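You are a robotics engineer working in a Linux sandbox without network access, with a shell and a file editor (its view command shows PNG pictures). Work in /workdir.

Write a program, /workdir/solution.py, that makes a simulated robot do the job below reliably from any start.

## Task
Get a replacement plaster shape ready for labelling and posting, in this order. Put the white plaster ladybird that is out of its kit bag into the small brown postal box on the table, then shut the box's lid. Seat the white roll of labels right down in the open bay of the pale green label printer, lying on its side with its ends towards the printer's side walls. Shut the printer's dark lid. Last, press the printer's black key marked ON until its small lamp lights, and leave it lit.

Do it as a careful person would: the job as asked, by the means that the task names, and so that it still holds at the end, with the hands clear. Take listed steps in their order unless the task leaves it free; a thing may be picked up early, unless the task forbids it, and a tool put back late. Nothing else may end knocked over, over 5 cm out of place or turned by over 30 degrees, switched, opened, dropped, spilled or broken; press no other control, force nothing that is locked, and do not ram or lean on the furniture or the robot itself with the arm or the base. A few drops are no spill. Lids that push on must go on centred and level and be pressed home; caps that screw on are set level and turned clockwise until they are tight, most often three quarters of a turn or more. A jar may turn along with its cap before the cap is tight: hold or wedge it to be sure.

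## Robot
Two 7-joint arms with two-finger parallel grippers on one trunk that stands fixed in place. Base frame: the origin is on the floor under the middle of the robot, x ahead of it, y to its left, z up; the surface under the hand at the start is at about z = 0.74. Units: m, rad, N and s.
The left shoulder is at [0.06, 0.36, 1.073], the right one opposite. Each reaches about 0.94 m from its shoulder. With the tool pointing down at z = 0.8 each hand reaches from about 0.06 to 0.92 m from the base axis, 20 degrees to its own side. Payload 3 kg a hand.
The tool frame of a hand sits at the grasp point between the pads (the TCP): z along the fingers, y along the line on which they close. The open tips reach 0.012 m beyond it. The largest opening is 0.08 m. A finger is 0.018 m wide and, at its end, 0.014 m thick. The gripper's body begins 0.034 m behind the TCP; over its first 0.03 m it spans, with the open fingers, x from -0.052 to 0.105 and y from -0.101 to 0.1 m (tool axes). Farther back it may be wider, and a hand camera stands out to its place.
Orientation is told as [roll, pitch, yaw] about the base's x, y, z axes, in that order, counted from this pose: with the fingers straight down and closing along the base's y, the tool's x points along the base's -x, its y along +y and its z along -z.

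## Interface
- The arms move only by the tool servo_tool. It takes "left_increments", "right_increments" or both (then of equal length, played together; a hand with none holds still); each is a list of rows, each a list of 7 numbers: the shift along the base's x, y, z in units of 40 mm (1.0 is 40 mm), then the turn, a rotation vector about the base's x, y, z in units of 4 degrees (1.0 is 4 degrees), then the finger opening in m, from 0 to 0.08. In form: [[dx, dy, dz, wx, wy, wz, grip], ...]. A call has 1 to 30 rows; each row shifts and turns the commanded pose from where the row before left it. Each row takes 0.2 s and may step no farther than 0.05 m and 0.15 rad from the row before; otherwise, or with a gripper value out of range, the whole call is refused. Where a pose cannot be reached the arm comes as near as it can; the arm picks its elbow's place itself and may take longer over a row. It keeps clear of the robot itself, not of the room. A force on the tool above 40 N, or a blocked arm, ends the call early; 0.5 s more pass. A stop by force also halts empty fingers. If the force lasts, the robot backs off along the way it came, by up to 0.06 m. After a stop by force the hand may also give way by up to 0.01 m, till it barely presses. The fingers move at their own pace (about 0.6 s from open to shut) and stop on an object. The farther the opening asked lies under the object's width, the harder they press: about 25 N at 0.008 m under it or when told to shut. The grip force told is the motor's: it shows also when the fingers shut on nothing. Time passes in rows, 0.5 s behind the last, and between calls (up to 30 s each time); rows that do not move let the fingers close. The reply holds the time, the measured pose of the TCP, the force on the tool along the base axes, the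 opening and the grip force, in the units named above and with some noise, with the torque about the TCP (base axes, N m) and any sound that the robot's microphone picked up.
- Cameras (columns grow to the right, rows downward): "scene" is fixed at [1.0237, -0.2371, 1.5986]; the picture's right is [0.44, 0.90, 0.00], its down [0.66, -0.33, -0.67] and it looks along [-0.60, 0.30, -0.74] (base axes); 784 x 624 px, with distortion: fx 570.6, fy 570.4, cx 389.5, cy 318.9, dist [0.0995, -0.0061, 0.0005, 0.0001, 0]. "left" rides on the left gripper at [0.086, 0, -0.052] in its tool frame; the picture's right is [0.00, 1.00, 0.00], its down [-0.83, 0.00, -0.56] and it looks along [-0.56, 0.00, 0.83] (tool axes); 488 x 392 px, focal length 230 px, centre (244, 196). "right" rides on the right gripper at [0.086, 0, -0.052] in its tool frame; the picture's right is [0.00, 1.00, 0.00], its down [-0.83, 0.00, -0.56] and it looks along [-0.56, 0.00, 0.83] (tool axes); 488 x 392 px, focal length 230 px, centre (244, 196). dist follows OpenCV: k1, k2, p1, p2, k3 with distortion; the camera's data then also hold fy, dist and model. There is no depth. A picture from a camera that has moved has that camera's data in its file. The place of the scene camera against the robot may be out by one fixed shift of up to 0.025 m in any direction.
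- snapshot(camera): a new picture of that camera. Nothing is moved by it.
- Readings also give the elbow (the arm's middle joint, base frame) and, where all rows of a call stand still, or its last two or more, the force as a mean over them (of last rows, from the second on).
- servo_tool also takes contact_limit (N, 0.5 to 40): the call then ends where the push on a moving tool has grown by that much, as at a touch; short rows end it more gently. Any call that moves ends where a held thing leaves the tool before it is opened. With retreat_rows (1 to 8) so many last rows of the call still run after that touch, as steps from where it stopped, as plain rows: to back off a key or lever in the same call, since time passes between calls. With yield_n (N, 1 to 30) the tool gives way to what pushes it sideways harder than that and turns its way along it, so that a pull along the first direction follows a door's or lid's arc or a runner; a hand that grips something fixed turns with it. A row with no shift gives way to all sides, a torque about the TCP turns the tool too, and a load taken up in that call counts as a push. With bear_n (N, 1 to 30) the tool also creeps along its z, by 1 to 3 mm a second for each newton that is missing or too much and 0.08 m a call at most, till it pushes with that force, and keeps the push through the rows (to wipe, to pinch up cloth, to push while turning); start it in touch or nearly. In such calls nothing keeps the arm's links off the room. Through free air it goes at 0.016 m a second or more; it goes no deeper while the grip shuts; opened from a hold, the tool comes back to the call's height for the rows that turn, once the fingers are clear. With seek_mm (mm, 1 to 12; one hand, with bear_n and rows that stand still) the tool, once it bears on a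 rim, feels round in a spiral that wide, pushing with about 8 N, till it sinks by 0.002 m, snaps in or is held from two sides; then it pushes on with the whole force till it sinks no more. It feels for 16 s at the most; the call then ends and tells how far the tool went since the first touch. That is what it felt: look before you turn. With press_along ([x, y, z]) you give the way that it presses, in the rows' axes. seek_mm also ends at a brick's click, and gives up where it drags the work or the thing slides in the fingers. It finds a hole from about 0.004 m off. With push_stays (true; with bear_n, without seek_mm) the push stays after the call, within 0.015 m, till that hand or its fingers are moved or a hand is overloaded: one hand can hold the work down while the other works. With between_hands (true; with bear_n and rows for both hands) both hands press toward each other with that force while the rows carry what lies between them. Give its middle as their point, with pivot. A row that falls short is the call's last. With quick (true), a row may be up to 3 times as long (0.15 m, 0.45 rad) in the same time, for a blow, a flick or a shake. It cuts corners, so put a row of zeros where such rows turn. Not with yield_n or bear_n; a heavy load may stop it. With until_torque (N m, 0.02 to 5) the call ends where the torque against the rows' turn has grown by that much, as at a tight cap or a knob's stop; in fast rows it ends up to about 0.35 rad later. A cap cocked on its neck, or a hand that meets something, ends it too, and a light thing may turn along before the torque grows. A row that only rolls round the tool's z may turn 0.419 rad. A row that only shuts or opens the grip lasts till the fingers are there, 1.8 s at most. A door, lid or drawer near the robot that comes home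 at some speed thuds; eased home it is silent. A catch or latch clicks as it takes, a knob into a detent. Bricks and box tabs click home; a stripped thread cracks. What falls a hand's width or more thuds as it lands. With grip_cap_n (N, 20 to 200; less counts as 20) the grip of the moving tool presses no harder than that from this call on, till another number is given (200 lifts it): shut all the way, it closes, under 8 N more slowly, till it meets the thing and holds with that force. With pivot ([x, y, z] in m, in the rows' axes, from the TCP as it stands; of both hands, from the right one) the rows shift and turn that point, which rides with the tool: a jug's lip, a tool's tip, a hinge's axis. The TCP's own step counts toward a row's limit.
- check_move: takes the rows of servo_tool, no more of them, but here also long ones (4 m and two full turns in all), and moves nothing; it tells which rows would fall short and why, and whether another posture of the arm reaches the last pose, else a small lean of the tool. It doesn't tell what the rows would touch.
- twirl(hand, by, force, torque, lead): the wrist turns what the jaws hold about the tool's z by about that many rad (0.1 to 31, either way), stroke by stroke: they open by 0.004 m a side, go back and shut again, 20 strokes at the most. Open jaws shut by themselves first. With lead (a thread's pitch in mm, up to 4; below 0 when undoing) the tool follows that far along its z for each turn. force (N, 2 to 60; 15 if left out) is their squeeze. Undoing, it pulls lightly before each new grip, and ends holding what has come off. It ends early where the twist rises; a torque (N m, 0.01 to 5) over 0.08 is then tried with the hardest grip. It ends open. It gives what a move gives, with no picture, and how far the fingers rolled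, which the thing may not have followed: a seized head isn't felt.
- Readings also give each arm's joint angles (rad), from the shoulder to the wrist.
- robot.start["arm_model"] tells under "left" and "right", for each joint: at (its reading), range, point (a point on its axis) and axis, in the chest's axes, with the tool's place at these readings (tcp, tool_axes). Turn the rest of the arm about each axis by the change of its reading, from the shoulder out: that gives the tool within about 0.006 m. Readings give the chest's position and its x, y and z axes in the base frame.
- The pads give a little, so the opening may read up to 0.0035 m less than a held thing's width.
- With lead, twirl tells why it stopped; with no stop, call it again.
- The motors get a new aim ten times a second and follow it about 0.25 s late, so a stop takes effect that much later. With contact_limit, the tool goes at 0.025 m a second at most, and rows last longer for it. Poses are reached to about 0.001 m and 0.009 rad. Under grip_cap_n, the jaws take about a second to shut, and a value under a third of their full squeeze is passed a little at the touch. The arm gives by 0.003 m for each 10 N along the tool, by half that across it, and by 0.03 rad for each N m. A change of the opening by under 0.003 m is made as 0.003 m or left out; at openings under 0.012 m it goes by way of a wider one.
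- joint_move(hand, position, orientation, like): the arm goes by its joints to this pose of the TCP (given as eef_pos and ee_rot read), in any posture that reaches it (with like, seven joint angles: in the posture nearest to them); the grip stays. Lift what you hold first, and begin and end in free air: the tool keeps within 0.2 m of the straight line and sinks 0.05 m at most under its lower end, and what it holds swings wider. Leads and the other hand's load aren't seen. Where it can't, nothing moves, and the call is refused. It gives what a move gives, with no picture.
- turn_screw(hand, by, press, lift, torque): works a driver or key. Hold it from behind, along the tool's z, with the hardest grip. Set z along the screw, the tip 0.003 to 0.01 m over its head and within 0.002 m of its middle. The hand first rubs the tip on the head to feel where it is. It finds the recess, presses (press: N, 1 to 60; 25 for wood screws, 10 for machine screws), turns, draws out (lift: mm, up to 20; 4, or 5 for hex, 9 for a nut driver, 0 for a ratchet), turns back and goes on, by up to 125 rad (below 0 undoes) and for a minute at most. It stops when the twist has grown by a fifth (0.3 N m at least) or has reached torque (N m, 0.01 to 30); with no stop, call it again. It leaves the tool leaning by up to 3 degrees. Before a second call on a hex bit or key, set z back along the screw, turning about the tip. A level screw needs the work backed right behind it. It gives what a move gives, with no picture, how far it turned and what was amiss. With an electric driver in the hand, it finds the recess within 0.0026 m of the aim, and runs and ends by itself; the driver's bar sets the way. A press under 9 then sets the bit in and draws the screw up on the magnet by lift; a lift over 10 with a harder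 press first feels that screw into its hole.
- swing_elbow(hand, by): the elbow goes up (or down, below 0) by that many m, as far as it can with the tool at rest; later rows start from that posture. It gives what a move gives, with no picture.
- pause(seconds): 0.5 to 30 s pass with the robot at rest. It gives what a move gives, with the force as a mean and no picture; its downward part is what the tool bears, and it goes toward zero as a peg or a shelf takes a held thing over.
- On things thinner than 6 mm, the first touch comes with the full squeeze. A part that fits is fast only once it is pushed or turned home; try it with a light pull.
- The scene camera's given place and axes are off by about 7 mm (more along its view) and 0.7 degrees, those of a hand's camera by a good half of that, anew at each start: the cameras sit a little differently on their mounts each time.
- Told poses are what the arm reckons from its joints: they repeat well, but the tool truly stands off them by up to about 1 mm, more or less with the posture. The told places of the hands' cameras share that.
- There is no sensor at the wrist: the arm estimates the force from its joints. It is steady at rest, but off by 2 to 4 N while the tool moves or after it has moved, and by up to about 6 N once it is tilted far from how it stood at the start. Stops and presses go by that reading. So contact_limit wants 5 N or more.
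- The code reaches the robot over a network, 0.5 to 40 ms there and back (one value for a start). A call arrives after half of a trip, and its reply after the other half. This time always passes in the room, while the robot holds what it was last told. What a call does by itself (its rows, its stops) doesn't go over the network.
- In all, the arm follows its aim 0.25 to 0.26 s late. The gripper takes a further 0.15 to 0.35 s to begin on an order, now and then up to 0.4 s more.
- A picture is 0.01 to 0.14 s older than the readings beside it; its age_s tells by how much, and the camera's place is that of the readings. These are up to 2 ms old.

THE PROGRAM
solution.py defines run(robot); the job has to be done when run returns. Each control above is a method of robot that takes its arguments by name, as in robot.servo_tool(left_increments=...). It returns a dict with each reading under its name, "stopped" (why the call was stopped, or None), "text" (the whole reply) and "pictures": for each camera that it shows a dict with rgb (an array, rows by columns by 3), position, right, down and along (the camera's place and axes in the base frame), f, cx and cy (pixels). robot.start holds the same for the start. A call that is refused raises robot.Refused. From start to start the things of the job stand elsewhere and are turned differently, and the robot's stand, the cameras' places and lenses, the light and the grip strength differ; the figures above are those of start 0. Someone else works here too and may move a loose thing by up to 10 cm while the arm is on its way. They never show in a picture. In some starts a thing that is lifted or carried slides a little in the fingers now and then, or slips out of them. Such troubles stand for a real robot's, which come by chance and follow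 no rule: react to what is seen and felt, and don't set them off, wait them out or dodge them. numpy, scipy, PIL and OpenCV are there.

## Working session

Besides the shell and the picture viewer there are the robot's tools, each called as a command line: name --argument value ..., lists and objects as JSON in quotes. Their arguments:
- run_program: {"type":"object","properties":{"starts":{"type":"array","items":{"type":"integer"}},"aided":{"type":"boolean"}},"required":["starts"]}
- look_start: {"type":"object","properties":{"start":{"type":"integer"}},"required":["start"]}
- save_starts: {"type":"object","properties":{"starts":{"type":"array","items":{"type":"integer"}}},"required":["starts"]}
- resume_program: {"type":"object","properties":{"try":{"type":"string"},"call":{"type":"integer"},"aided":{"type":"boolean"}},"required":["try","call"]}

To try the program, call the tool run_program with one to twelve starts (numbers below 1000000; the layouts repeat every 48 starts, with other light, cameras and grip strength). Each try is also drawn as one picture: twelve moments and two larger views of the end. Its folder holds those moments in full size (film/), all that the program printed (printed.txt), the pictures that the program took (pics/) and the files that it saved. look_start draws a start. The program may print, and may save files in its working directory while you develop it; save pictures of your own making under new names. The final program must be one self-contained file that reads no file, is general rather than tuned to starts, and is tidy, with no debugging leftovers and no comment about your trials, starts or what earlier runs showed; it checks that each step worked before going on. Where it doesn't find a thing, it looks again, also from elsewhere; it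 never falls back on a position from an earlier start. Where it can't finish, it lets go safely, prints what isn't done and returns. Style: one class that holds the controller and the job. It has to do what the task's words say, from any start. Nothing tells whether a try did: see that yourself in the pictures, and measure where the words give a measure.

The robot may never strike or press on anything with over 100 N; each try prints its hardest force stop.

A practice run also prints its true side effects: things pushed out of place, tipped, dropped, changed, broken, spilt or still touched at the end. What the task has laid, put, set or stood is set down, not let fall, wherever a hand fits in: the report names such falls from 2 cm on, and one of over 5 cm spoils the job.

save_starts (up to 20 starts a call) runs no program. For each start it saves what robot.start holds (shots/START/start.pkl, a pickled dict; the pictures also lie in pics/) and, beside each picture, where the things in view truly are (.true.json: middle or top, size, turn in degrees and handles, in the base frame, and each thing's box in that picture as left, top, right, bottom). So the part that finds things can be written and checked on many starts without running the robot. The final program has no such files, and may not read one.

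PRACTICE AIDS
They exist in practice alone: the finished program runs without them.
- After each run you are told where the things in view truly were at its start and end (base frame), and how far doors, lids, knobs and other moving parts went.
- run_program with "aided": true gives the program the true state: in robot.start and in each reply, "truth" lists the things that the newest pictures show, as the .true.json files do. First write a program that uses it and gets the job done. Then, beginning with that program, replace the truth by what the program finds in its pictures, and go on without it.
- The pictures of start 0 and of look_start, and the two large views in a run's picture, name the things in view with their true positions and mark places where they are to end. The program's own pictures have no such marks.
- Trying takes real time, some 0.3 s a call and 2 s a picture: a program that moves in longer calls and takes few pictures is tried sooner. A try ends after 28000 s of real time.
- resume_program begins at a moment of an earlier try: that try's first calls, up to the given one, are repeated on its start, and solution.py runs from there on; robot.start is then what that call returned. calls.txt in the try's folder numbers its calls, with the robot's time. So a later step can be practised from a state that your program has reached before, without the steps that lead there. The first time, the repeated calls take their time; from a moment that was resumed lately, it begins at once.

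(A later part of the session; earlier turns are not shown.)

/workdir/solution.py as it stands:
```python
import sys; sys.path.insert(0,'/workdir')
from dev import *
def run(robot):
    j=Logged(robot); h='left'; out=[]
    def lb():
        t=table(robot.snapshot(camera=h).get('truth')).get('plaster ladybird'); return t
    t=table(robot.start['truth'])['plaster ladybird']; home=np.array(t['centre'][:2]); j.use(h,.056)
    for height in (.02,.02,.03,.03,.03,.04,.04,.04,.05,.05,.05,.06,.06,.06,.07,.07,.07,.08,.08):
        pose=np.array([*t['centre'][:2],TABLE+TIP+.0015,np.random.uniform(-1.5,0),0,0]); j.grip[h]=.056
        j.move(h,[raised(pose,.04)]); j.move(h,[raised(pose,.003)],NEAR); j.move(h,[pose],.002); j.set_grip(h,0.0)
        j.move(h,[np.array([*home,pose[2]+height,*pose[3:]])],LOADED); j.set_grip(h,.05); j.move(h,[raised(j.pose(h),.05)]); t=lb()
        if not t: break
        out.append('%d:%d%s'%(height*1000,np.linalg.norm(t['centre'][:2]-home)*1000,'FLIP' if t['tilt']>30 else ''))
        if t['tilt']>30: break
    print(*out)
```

run_program --starts '[9,57,105,153]' --aided true

```text
start 9: the program ran to its end; ended at 173 s after 153 calls; force stops 0; side effects: kit ladybird cast1 was dropped, not set down; picture: runs/021_start9/film.png
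truly, at the start (base frame, m): plaster ladybird middle [0.642, 0.263, 0.746], turned 162.0 degrees; postal box top [0.328, -0.102, 0.743], turned 35.0 degrees; postal box lid middle [0.262, -0.007, 0.845], turned to 130.0 degrees (shut 0.0, open 130.0); label roll middle [0.691, 0.118, 0.764], turned -111.0 degrees; label roll bay top [0.684, -0.189, 0.752], turned -172.0 degrees; printer lid middle [0.691, -0.241, 0.848], turned to 110.0 degrees (shut 0.0, open 110.0); printer power key middle [0.706, -0.13, 0.81], slid to -0.0 (shut 0.0, open 0.002); printer print key middle [0.646, -0.138, 0.81], slid to -0.0 (shut 0.0, open 0.002); label printer middle [0.678, -0.148, 0.775], turned -172.0 degrees; ink pad lid middle [0.726, -0.486, 0.755], turned to -0.0 degrees (shut 0.0, open 165.0); ink pad middle [0.728, -0.488, 0.747], turned -135.0 degrees; rubber stamp middle [0.82, -0.424, 0.779], turned -135.0 degrees
truly, at the end (base frame, m): plaster ladybird middle [0.643, 0.262, 0.746], turned -176.0 degrees; postal box top [0.328, -0.102, 0.743], turned 35.0 degrees; postal box lid middle [0.262, -0.007, 0.845], turned to 130.0 degrees (shut 0.0, open 130.0); label roll middle [0.691, 0.118, 0.764], turned -111.0 degrees; label roll bay top [0.684, -0.189, 0.752], turned -172.0 degrees; printer lid middle [0.691, -0.241, 0.848], turned to 110.0 degrees (shut 0.0, open 110.0); printer power key middle [0.706, -0.13, 0.81], slid to -0.0 (shut 0.0, open 0.002); pink paint lid middle [0.724, 0.407, 0.756], turned to -0.0 degrees (shut 0.0, open 150.0); peach paint lid middle [0.801, 0.331, 0.756], turned to -0.0 degrees (shut 0.0, open 150.0); plaster heart ring middle [0.759, 0.391, 0.747], turned -134.0 degrees; blue paint lid middle [0.831, 0.295, 0.774],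 turned to -0.0 degrees (shut 0.0, open 150.0); ring painting kit middle [0.763, 0.397, 0.749], turned -137.0 degrees; self-seal flap middle [0.799, 0.357, 0.749], turned to 0.0 degrees (shut 0.0, open 165.0); red and pink paint strip middle [0.738, 0.418, 0.748], turned -142.0 degrees; red and peach paint strip middle [0.815, 0.342, 0.748], turned -142.0 degrees; plaster sweetheart plaque middle [0.829, 0.313, 0.747], turned -134.0 degrees
truly, parts that move: postal box lid turns from 0 (shut) to 130 (open) degrees: 130 at the start, 130 to 130 on the way, 130 at the end; printer lid turns from 0 (shut) to 110 (open) degrees: 110 at the start, 110 to 110 on the way, 110 at the end; printer power key slides from 0 (shut) to 2 (open) mm: -0 at the start, -0 to -0 on the way, -0 at the end; printer print key slides from 0 (shut) to 2 (open) mm: -0 at the start, -0 to -0 on the way, -0 at the end; ink pad lid turns from 0 (shut) to 165 (open) degrees: -0 at the start, -0 to -0 on the way, -0 at the end; pink paint lid turns from 0 (shut) to 150 (open) degrees: -0 at the start, -0 to -0 on the way, -0 at the end; peach paint lid turns from 0 (shut) to 150 (open) degrees: -0 at the start, -0 to -0 on the way, -0 at the end; self-seal flap turns from 0 (shut) to 165 (open) degrees: 0 at the start, 0 to 0 on the way, 0 at the end
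20:1 20:1 30:2 30:2 30:0 40:0 40:1 40:2 50:3 50:0 50:2 60:1 60:1 60:1 70:3 70:1 70:1 80:1 80:1

start 57: the program ran to its end; ended at 169 s after 153 calls; force stops 0; side effects: kit ladybird cast1 was dropped, not set down; picture: runs/021_start57/film.png
truly, at the start (base frame, m): plaster ladybird middle [0.642, 0.263, 0.746], turned 162.0 degrees; postal box top [0.328, -0.102, 0.743], turned 35.0 degrees; postal box lid middle [0.262, -0.007, 0.845], turned to 130.0 degrees (shut 0.0, open 130.0); label roll middle [0.691, 0.118, 0.764], turned -111.0 degrees; label roll bay top [0.684, -0.189, 0.752], turned -172.0 degrees; printer lid middle [0.691, -0.241, 0.848], turned to 110.0 degrees (shut 0.0, open 110.0); printer power key middle [0.706, -0.13, 0.81], slid to -0.0 (shut 0.0, open 0.002); printer print key middle [0.646, -0.138, 0.81], slid to -0.0 (shut 0.0, open 0.002); label printer middle [0.678, -0.148, 0.775], turned -172.0 degrees; ink pad lid middle [0.726, -0.486, 0.755], turned to -0.0 degrees (shut 0.0, open 165.0)
truly, at the end (base frame, m): plaster ladybird middle [0.642, 0.262, 0.746], turned -170.0 degrees; postal box top [0.328, -0.102, 0.743], turned 35.0 degrees; postal box lid middle [0.262, -0.007, 0.845], turned to 130.0 degrees (shut 0.0, open 130.0); label roll middle [0.691, 0.118, 0.764], turned -111.0 degrees; label roll bay top [0.684, -0.189, 0.752], turned -172.0 degrees; printer lid middle [0.691, -0.241, 0.848], turned to 110.0 degrees (shut 0.0, open 110.0); printer power key middle [0.706, -0.13, 0.81], slid to -0.0 (shut 0.0, open 0.002); pink paint lid middle [0.724, 0.407, 0.756], turned to -0.0 degrees (shut 0.0, open 150.0); peach paint lid middle [0.801, 0.331, 0.756], turned to -0.0 degrees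 (shut 0.0, open 150.0); plaster heart ring middle [0.759, 0.391, 0.747], turned -134.0 degrees; blue paint lid middle [0.831, 0.295, 0.774], turned to -0.0 degrees (shut 0.0, open 150.0); ring painting kit middle [0.763, 0.397, 0.749], turned -137.0 degrees; self-seal flap middle [0.799, 0.357, 0.749], turned to 0.0 degrees (shut 0.0, open 165.0); red and pink paint strip middle [0.738, 0.418, 0.748], turned -142.0 degrees; red and peach paint strip middle [0.815, 0.342, 0.748], turned -142.0 degrees; plaster sweetheart plaque middle [0.829, 0.313, 0.747], turned -134.0 degrees
truly, parts that move: postal box lid turns from 0 (shut) to 130 (open) degrees: 130 at the start, 130 to 130 on the way, 130 at the end; printer lid turns from 0 (shut) to 110 (open) degrees: 110 at the start, 110 to 110 on the way, 110 at the end; printer power key slides from 0 (shut) to 2 (open) mm: -0 at the start, -0 to -0 on the way, -0 at the end; printer print key slides from 0 (shut) to 2 (open) mm: -0 at the start, -0 to -0 on the way, -0 at the end; ink pad lid turns from 0 (shut) to 165 (open) degrees: -0 at the start, -0 to -0 on the way, -0 at the end; peach paint lid turns from 0 (shut) to 150 (open) degrees: -0 at the start, -0 to -0 on the way, -0 at the end; self-seal flap turns from 0 (shut) to 165 (open) degrees: 0 at the start, 0 to 0 on the way, 0 at the end; blue paint lid turns from 0 (shut) to 150 (open) degrees: -0 at the start, -0 to -0 on the way, -0 at the end
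20:5 20:14 30:2 30:1 30:0 40:1 40:21 40:1 50:1 50:1 50:1 60:1 60:1 60:0 70:1 70:1 70:0 80:1 80:1

start 105: the program ran to its end; ended at 164 s after 153 calls; force stops 0; side effects: kit ladybird cast1 was dropped, not set down; picture: runs/021_start105/film.png
truly, at the start (base frame, m): plaster ladybird middle [0.642, 0.263, 0.746], turned 162.0 degrees; postal box top [0.328, -0.102, 0.743], turned 35.0 degrees; postal box lid middle [0.262, -0.007, 0.845], turned to 130.0 degrees (shut 0.0, open 130.0); label roll middle [0.691, 0.118, 0.764], turned -111.0 degrees; label roll bay top [0.684, -0.189, 0.752], turned -172.0 degrees; printer lid middle [0.691, -0.241, 0.848], turned to 110.0 degrees (shut 0.0, open 110.0); printer power key middle [0.706, -0.13, 0.81], slid to -0.0 (shut 0.0, open 0.002); blue paint lid middle [0.831, 0.295, 0.774], turned to -0.0 degrees (shut 0.0, open 150.0); peach paint lid middle [0.801, 0.331, 0.756], turned to -0.0 degrees (shut 0.0, open 150.0); crimson and blue paint strip middle [0.845, 0.307, 0.766], turned -138.0 degrees; large dotted plaster heart middle [0.864, 0.28, 0.765], turned -134.0 degrees; printer print key middle [0.646, -0.138, 0.81], slid to -0.0 (shut 0.0, open 0.002); crimson paint lid middle [0.857, 0.319, 0.774], turned to -0.0 degrees (shut 0.0, open 150.0); lips painting kit middle [0.874, 0.289, 0.767], turned -132.0 degrees; plaster sweetheart plaque middle [0.829, 0.313, 0.747], turned -134.0 degrees; mini paint brush middle [0.838, 0.011, 0.742], turned -132.0 degrees
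truly, at the end (base frame, m): plaster ladybird middle [0.641, 0.266, 0.746], turned 162.0 degrees; postal box top [0.328, -0.102, 0.743], turned 35.0 degrees; postal box lid middle [0.262, -0.007, 0.845], turned to 130.0 degrees (shut 0.0, open 130.0); label roll middle [0.691, 0.118, 0.764], turned -111.0 degrees; label roll bay top [0.684, -0.189, 0.752], turned -172.0 degrees; printer lid middle [0.691, -0.241, 0.848], turned to 110.0 degrees (shut 0.0, open 110.0); printer power key middle [0.706, -0.13, 0.81], slid to -0.0 (shut 0.0, open 0.002); pink paint lid middle [0.724, 0.407, 0.756], turned to -0.0 degrees (shut 0.0, open 150.0); peach paint lid middle [0.801, 0.331, 0.756], turned to -0.0 degrees (shut 0.0, open 150.0); plaster heart ring middle [0.759, 0.391, 0.747], turned -134.0 degrees; blue paint lid middle [0.831, 0.295, 0.774], turned to -0.0 degrees (shut 0.0, open 150.0); ring painting kit middle [0.763, 0.397, 0.749], turned -137.0 degrees; self-seal flap middle [0.799, 0.357, 0.749], turned to 0.0 degrees (shut 0.0, open 165.0); red and pink paint strip middle [0.738, 0.418, 0.748], turned -142.0 degrees; red and peach paint strip middle [0.815, 0.342, 0.748], turned -142.0 degrees; plaster sweetheart plaque middle [0.829, 0.313, 0.747], turned -134.0 degrees
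truly, parts that move: postal box lid turns from 0 (shut) to 130 (open) degrees: 130 at the start, 130 to 130 on the way, 130 at the end; printer lid turns from 0 (shut) to 110 (open) degrees: 110 at the start, 110 to 110 on the way, 110 at the end; printer power key slides from 0 (shut) to 2 (open) mm: -0 at the start, -0 to -0 on the way, -0 at the end; blue paint lid turns from 0 (shut) to 150 (open) degrees: -0 at the start, -0 to -0 on the way, -0 at the end; peach paint lid turns from 0 (shut) to 150 (open) degrees: -0 at the start, -0 to -0 on the way, -0 at the end; printer print key slides from 0 (shut) to 2 (open) mm: -0 at the start, -0 to -0 on the way, -0 at the end; crimson paint lid turns from 0 (shut) to 150 (open) degrees: -0 at the start, -0 to -0 on the way, -0 at the end; pink paint lid turns from 0 (shut) to 150 (open) degrees: -0 at the start, -0 to -0 on the way, -0 at the end
20:0 20:1 30:1 30:1 30:2 40:0 40:1 40:1 50:1 50:1 50:0 60:1 60:1 60:1 70:4 70:1 70:1 80:1 80:3

start 153: the program ran to its end; ended at 171 s after 153 calls; force stops 1, the hardest at 41 N; side effects: none; picture: runs/021_start153/film.png
truly, at the start (base frame, m): plaster ladybird middle [0.642, 0.263, 0.746], turned 162.0 degrees; postal box top [0.328, -0.102, 0.743], turned 35.0 degrees; postal box lid middle [0.262, -0.007, 0.845], turned to 130.0 degrees (shut 0.0, open 130.0); label roll middle [0.691, 0.118, 0.764], turned -111.0 degrees; label roll bay top [0.684, -0.189, 0.752], turned -172.0 degrees; printer lid middle [0.691, -0.241, 0.848], turned to 110.0 degrees (shut 0.0, open 110.0); printer power key middle [0.706, -0.13, 0.81], slid to -0.0 (shut 0.0, open 0.002); printer print key middle [0.646, -0.138, 0.81], slid to -0.0 (shut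 0.0, open 0.002); postal box middle [0.328, -0.102, 0.762], turned 35.0 degrees; label printer middle [0.678, -0.148, 0.775], turned -172.0 degrees; ink pad lid middle [0.726, -0.486, 0.755], turned to -0.0 degrees (shut 0.0, open 165.0); ink pad middle [0.728, -0.488, 0.747], turned -135.0 degrees; rubber stamp middle [0.82, -0.424, 0.779], turned -135.0 degrees
truly, at the end (base frame, m): plaster ladybird middle [0.643, 0.263, 0.746], turned 168.0 degrees; postal box top [0.328, -0.102, 0.743], turned 35.0 degrees; postal box lid middle [0.262, -0.007, 0.845], turned to 130.0 degrees (shut 0.0, open 130.0); label roll middle [0.691, 0.118, 0.764], turned -111.0 degrees; label roll bay top [0.684, -0.189, 0.752], turned -172.0 degrees; printer lid middle [0.691, -0.241, 0.848], turned to 110.0 degrees (shut 0.0, open 110.0); printer power key middle [0.706, -0.13, 0.81], slid to -0.0 (shut 0.0, open 0.002); peach paint lid middle [0.801, 0.331, 0.756], turned to -0.0 degrees (shut 0.0, open 150.0); plaster heart ring middle [0.759, 0.391, 0.747], turned -134.0 degrees; blue paint lid middle [0.831, 0.295, 0.774], turned to -0.0 degrees (shut 0.0, open 150.0); ring painting kit middle [0.763, 0.397, 0.749], turned -137.0 degrees; self-seal flap middle [0.799, 0.357, 0.749], turned to 0.0 degrees (shut 0.0, open 165.0); red and pink paint strip middle [0.738, 0.418, 0.748], turned -142.0 degrees; red and peach paint strip middle [0.815, 0.342, 0.748], turned -142.0 degrees; plaster sweetheart plaque middle [0.829, 0.313, 0.747], turned -134.0 degrees; crimson and blue paint strip middle [0.845, 0.307, 0.766], turned -138.0 degrees
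truly, parts that move: postal box lid turns from 0 (shut) to 130 (open) degrees: 130 at the start, 130 to 130 on the way, 130 at the end; printer lid turns from 0 (shut) to 110 (open) degrees: 110 at the start, 110 to 110 on the way, 110 at the end; printer power key slides from 0 (shut) to 2 (open) mm: -0 at the start, -0 to -0 on the way, -0 at the end; printer print key slides from 0 (shut) to 2 (open) mm: -0 at the start, -0 to -0 on the way, -0 at the end; ink pad lid turns from 0 (shut) to 165 (open) degrees: -0 at the start, -0 to -0 on the way, -0 at the end; peach paint lid turns from 0 (shut) to 150 (open) degrees: -0 at the start, -0 to -0 on the way, -0 at the end; self-seal flap turns from 0 (shut) to 165 (open) degrees: 0 at the start, 0 to 0 on the way, 0 at the end; blue paint lid turns from 0 (shut) to 150 (open) degrees: -0 at the start, -0 to -0 on the way, -0 at the end
  STOP t8 [] stopped in row 6 (left hand): the force on the tool passed its limit at 41 N (the readings are from after the  [ 0.644  0.263  0.763 -1.016 -0.017  0.031] 0.0561
20:50 20:4 30:1 30:3 30:1 40:1 40:0 40:0 50:1 50:1 50:1 60:2 60:1 60:4 70:1 70:0 70:1 80:0 80:1
```

```bash
cd /workdir; cp /tmp/stub.py solution.py; cat solution.py; cat build.sh; wc -l part_*.py dev.py
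```

```text
import sys; sys.path.insert(0,"/workdir")
from dev import *
def run(robot): Logged(robot).work()
cd /workdir; cat part_geo.py part_vis.py part_job.py > job.py
  291 part_geo.py
  765 part_job.py
  326 part_vis.py
   63 dev.py
 1445 total
```

```bash
cd /workdir; cat part_geo.py
```

```text
"""Pack the plaster ladybird, load the label printer and switch it on.

The place of a thing on the table is [x, y, yaw].  The pose of a tool is
[x, y, z, yaw, lean_x, lean_y]: fingers down, turned by yaw, then leant by a
level rotation vector.  A solid is a cuboid: (centre, half sizes, axes).
"""
import itertools
from types import SimpleNamespace

import cv2
import numpy as np
from scipy.spatial.transform import Rotation

TABLE = 0.74
UP = np.array([0.0, 0.0, 1.0])
DEG = np.pi / 180

# ---------------------------------------------------------------- the robot
HANDS = ("left", "right")
SHOULDER = {"left": np.array([0.06, 0.36, 1.073]), "right": np.array([0.06, -0.36, 1.073])}
REST = {"left": np.array([0.40, 0.47, 1.12, 0.3, 0, 0]), "right": np.array([0.40, -0.47, 1.12, -0.3, 0, 0])}
WRIST_TURN = {"left": (-3.40, 1.85), "right": (-1.85, 3.40)}
WRIST_REACH = 0.714
UPPER_ARM, FOREARM, ARM_RADIUS = 0.3266, 0.3928, 0.06
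BULGE = {"left": 0.075, "right": -0.075}    # how far the forearm stands out sideways at the wrist
FINGERS_DOWN = np.diag([-1.0, 1.0, -1.0])
OPEN, TIP, PAD = 0.08, 0.012, 0.009
CAMERA_PLACE = np.array([0.086, 0.0, -0.052])
CAMERA_AXES = np.array([[0, 1, 0], [-0.827, 0, -0.562], [-0.562, 0, 0.827]]).T
FREE, LOADED, NEAR, CREEP = 0.04, 0.02, 0.008, 0.001    # metres a row
HOVER = 0.05

# --------------------------------------------------------------- the things
# Box and printer: the origin lies under the middle of the hollow, y points to the hinge.
BOX_FLOOR = 0.004
RIM, BAY_FLOOR = 0.070, 0.012
ON_KEY, GO_KEY, LAMP = np.array([[-0.03, -0.055, 0.072], [0.03, -0.055, 0.072], [0, -0.055, 0.0705]])
KEY_RADIUS = 0.009
ROLL_LENGTH, ROLL_RADIUS = 0.064, 0.0235
ROLL_DEPTH = TIP + ROLL_RADIUS - 0.007    # from the TCP to the roll's axis, held by the edge of its ends
LADYBIRD_RADIUS = 0.0183
VIEW_POINTS = {"box": [0, 0.01, 0.045], "printer": [0, -0.03, RIM], "roll": [0, 0, 0.047], "ladybird": [0, 0, 0.013]}
VIEW_HEIGHTS = {"box": 0.27, "printer": 0.22, "roll": 0.2, "ladybird": 0.2}
# Of each hollow: how far off its middle a thing lies inside, its floor, the height from which the hand goes in,
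# between which heights over the planned one the hand must land, and the opening with which it lets go.
HOLLOWS = {
    "box": SimpleNamespace(size=(0.07, 0.06), floor=BOX_FLOOR, hover=0.075, landing=(-0.0055, 0.015), opening=0.05),
    "printer": SimpleNamespace(size=(0.025, 0.02), floor=BAY_FLOOR, hover=0.06, landing=(-0.0035, 0.004), opening=0.074),
}
LIDS = {
    "box": SimpleNamespace(hinge=np.array([0, 0.0675, 0.047]), length=0.137, face=0.001, open=130 * DEG,
                           push_radius=0.118, push_sides=(0.0, -0.025, 0.025)),
    "printer": SimpleNamespace(hinge=np.array([0, 0.039, 0.072]), length=0.072, face=0.003, open=110 * DEG,
                               push_radius=0.056, push_sides=(-0.037, 0.037)),
}


# ----------------------------------------------------------------- geometry
def rotation(vector):
    return cv2.Rodrigues(np.array(vector, float))[0]


def turn(yaw):
    c, s = np.cos(yaw), np.sin(yaw)
    return np.array([[c, -s, 0], [s, c, 0], [0, 0, 1]])


def wrap(angle, period=2 * np.pi):
    return (angle + period / 2) % period - period / 2


def unit(vectors):
    return vectors / np.maximum(np.linalg.norm(vectors, axis=-1, keepdims=True), 1e-9)


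def degrees(*angles):
    """The angles, given in degrees, and their negatives."""
    return np.unique([*angles, *(-a for a in angles)]) * DEG


def origin_of(place):
    return np.array([place[0], place[1], TABLE])


def on_table(place, points):
    """Points of a thing's own frame in the base frame."""
    return np.asarray(points) @ turn(place[2]).T + origin_of(place)


def place_change(kind, old, new):
    """About how far the parts of a thing move from one place to another."""
    swing = wrap(new[2] - old[2], np.pi if kind == "roll" else 2 * np.pi) * (kind != "ladybird")
    return np.linalg.norm([*(new[:2] - old[:2]), 0.04 * swing])


def tool_axes(pose):
    return rotation([pose[4], pose[5], 0]) @ turn(pose[3]) @ FINGERS_DOWN


def tool_pose(position, axes, near_yaw=0.0):
    z = axes[:, 2]
    lean = unit(np.array([z[1], -z[0], 0])) * np.arccos(np.clip(-z[2], -1, 1))
    level = rotation(-lean) @ axes @ FINGERS_DOWN
    yaw = near_yaw + wrap(np.arctan2(level[1, 0], level[0, 0]) - near_yaw)
    return np.array([*position, yaw, lean[0], lean[1]])


def nodded(yaw, nod, cant=0.0):
    """Tool axes leant about the closing line (nod > 0 lifts the camera), then about the level line across it."""
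    return turn(yaw) @ rotation([cant, 0, 0]) @ rotation([0, nod, 0]) @ FINGERS_DOWN


def shifted(pose, shift):
    return pose + np.array([*shift, 0, 0, 0])


def raised(pose, height):
    return shifted(pose, height * UP)


def backed(pose, distance):
    return shifted(pose, -distance * tool_axes(pose)[:, 2])


def between(poses, step, turn_step):
    """Poses along the straight lines through the given ones, without the first."""
    out = []
    for a, b in zip(poses, poses[1:]):
        swing = abs(b[3] - a[3]) + np.linalg.norm(b[4:] - a[4:])
        count = max(1, int(np.ceil(max(np.linalg.norm(b[:3] - a[:3]) / step, swing / turn_step))))
        out += [a + (b - a) * k / count for k in range(1, count + 1)]
    return out


def cuboid(x0, x1, y0, y1, z0, z1):
    low, high = np.array([x0, y0, z0]), np.array([x1, y1, z1])
    return (low + high) / 2, np.abs(high - low) / 2, np.eye(3)


def placed(solids, axes, origin):
    return [(axes @ centre + origin, half, axes @ own) for centre, half, own in solids]


def surface(solids, spacing):
    """Points on the faces of the solids, their corners included."""
    out = []
    for centre, half, axes in solids:
        lines = [np.linspace(-h, h, int(np.ceil(2 * h / spacing)) + 1) for h in half]
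        grid = np.stack(np.meshgrid(*lines), -1).reshape(-1, 3)
        out.append(grid[(np.abs(grid) > half - 1e-9).any(1)] @ axes.T + centre)
    return np.vstack(out)


def gap_to(points, solids):
    """The least distance of each point from the solids."""
    gaps = [np.linalg.norm(np.maximum(np.abs((points - centre) @ axes) - half, 0), axis=1)
            for centre, half, axes in solids]
    return np.min(gaps, axis=0)


def gap_to_line(points, a, b):
    along = np.clip((points - a) @ (b - a) / ((b - a) @ (b - a)), 0, 1)
    return np.linalg.norm(points - a - along[:, None] * (b - a), axis=1)


def hidden(points, eye, solids, margin):
    """Which points the solids, grown by margin, hide from the eye."""
    covered = np.zeros(len(points), bool)
    for centre, half, axes in solids:
        start, way = (eye - centre) @ axes, (points - eye) @ axes
        size = np.maximum(half + margin, 1e-5)
        way = np.where(np.abs(way) < 1e-9, 1e-9, way)
        a, b = (-size - start) / way, (size - start) / way
        enter, leave = np.minimum(a, b).max(1), np.maximum(a, b).min(1)
        covered |= (enter < leave) & (leave > 0) & (enter < 1)
    return covered


def rings(radii, levels, count=24):
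    """Level ellipses with the given pairs of half axes."""
    t = np.linspace(0, 2 * np.pi, count, endpoint=False)
    return np.vstack([np.c_[a * np.cos(t), b * np.sin(t), np.full(count, z)] for (a, b), z in zip(radii, levels)])


# ------------------------------------------------------------------- shapes
PALM = [cuboid(-0.022, 0.022, -0.104, 0.104, -0.060, -0.034), cuboid(-0.033, 0.033, -0.107, 0.107, -0.110, -0.060),
        cuboid(-0.053, -0.020, -0.016, 0.016, -0.082, -0.034), cuboid(0.068, 0.108, -0.018, 0.018, -0.080, -0.035),
        cuboid(0.030, 0.075, -0.008, 0.008, -0.098, -0.060), cuboid(-0.040, 0.040, -0.096, 0.096, -0.150, -0.105),
        cuboid(-0.045, 0.045, -0.045, 0.045, -0.280, -0.100)]
PALM_CORNERS = surface(PALM, 1.0)


def fingers(opening):
    parts = [(PAD, 0.0, 0.014, -0.007, TIP), (0.0105, 0.006, 0.021, -0.018, -0.007),
             (0.0105, 0.0, 0.027, -0.036, -0.018)]
    return [cuboid(-x, x, side * (opening / 2 + y0), side * (opening / 2 + y1), z0, z1)
            for x, y0, y1, z0, z1 in parts for side in (-1, 1)]


def lid_axes(angle):
    """Columns: along the hinge, from the free edge to the hinge, out of the outer face."""
    return rotation([-angle, 0, 0])


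def lid_solids(kind, angle):
    lid = LIDS[kind]
    if kind == "box":
        parts = [cuboid(-0.08, 0.08, -lid.length, 0, -0.001, lid.face),
                 cuboid(-0.075, 0.075, -0.131, -0.129, -0.019, 0)]
    else:
        parts = [cuboid(-0.052, 0.052, -lid.length, 0, 0, lid.face),
                 cuboid(-0.02, 0.02, -0.072, -0.064, lid.face, 0.009)]
    return placed(parts, lid_axes(angle), lid.hinge)


BODIES = {
    "box": [cuboid(-0.08, 0.08, -0.0675, 0.0675, 0, BOX_FLOOR),
            cuboid(-0.08, 0.08, -0.0675, -0.065, 0, 0.045), cuboid(-0.08, 0.08, 0.065, 0.0675, 0, 0.045),
            cuboid(-0.08, -0.0775, -0.0675, 0.0675, 0, 0.045), cuboid(0.0775, 0.08, -0.0675, 0.0675, 0, 0.045)],
    "printer": [cuboid(-0.052, 0.052, -0.073, 0.04, 0, BAY_FLOOR), cuboid(-0.052, 0.052, -0.073, -0.033, 0, RIM),
                cuboid(-0.052, -0.044, -0.033, 0.04, 0, RIM), cuboid(0.044, 0.052, -0.033, 0.04, 0, RIM),
                cuboid(-0.052, 0.052, 0.033, 0.04, 0, RIM), cuboid(-0.022, 0.022, -0.123, -0.073, 0, 0.022)],
}
ROLL_HULL = (rings([(ROLL_RADIUS, ROLL_RADIUS)] * 5, np.linspace(-0.5, 0.5, 5) * ROLL_LENGTH, 32)[:, [2, 0, 1]]
             + ROLL_RADIUS * UP)
HULLS = {
    "roll": ROLL_HULL,
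    "ladybird": rings(np.outer([1, 0.98, 0.84, 0.5], [LADYBIRD_RADIUS] * 2), [0, 0.005, 0.010, 0.013]),
}


def solids_of(kind, place, lid=None):
    """Where the parts of the box or the printer are; without the lid if no angle is given for it."""
    parts = BODIES[kind] + ([] if lid is None else lid_solids(kind, lid))
    return placed(parts, turn(place[2]), origin_of(place))


def arm_shape(hand, pose):
    """Wrist centre, elbow (taken as up), the wrist's distance from the shoulder and the last joint's turn."""
    axes = tool_axes(pose)
    z, ahead = axes[:, 2], -axes[:, 0]
    foot = pose[:3] - 0.207 * z
    forearm = unit(foot - SHOULDER[hand])
    for _ in range(2):
        out = unit(forearm - (forearm @ z) * z)
        wrist = foot - 0.088 * out
        reach = np.linalg.norm(wrist - SHOULDER[hand])
        line = unit(wrist - SHOULDER[hand])
        along = (reach ** 2 + UPPER_ARM ** 2 - FOREARM ** 2) / (2 * reach)
        rise = np.sqrt(max(UPPER_ARM ** 2 - along ** 2, 0))
        elbow = SHOULDER[hand] + along * line + rise * unit(UP - line[2] * line)
        forearm = unit(wrist - elbow)
    plain = pose[3] - np.arctan2(line[1], line[0])
    twist = plain + wrap(np.arctan2(-np.cross(out, ahead) @ z, out @ ahead) - plain)
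    return wrist, elbow, reach, twist


def clearance(hand, pose, solids, points):
    """The least gap between the points and the arm with these solids on its tool."""
    if not len(points):
        return np.inf
    axes = tool_axes(pose)
    wrist, elbow, _, _ = arm_shape(hand, pose)
    foot = pose[:3] - 0.207 * axes[:, 2]
    bulge = wrist + BULGE[hand] * unit(np.cross(axes[:, 2], foot - wrist))
    links = ((foot, wrist), (wrist, elbow), (bulge, elbow))
    gap = min(gap_to_line(points, a, b).min() for a, b in links) - ARM_RADIUS
    near = points[np.linalg.norm(points - pose[:3], axis=1) < 0.24]
    return min(gap, gap_to((near - pose[:3]) @ axes, solids).min()) if len(near) else gap


def with_turns(hand, position, axes):
    """The poses with these axes that the last joint can take: none, one or two."""
    bearing = position - SHOULDER[hand]
    pose = tool_pose(position, axes, np.arctan2(bearing[1], bearing[0]))
    twist = arm_shape(hand, pose)[3]
    low, high = WRIST_TURN[hand]
    return [pose + [0, 0, 0, k, 0, 0] for k in (0, -2 * np.pi, 2 * np.pi) if low < twist + k < high]


def cheapest(options, extra_cost):
    """The option whose cost plus extra_cost (costly to work out, inf if ruled out) is least, or None."""
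    best = None
    for option in sorted(options, key=lambda o: o.cost):
        if best is not None and option.cost >= best.total:
            break
        option.total = option.cost + extra_cost(option)
        if option.total < (np.inf if best is None else best.total):
            best = option
    return best
```

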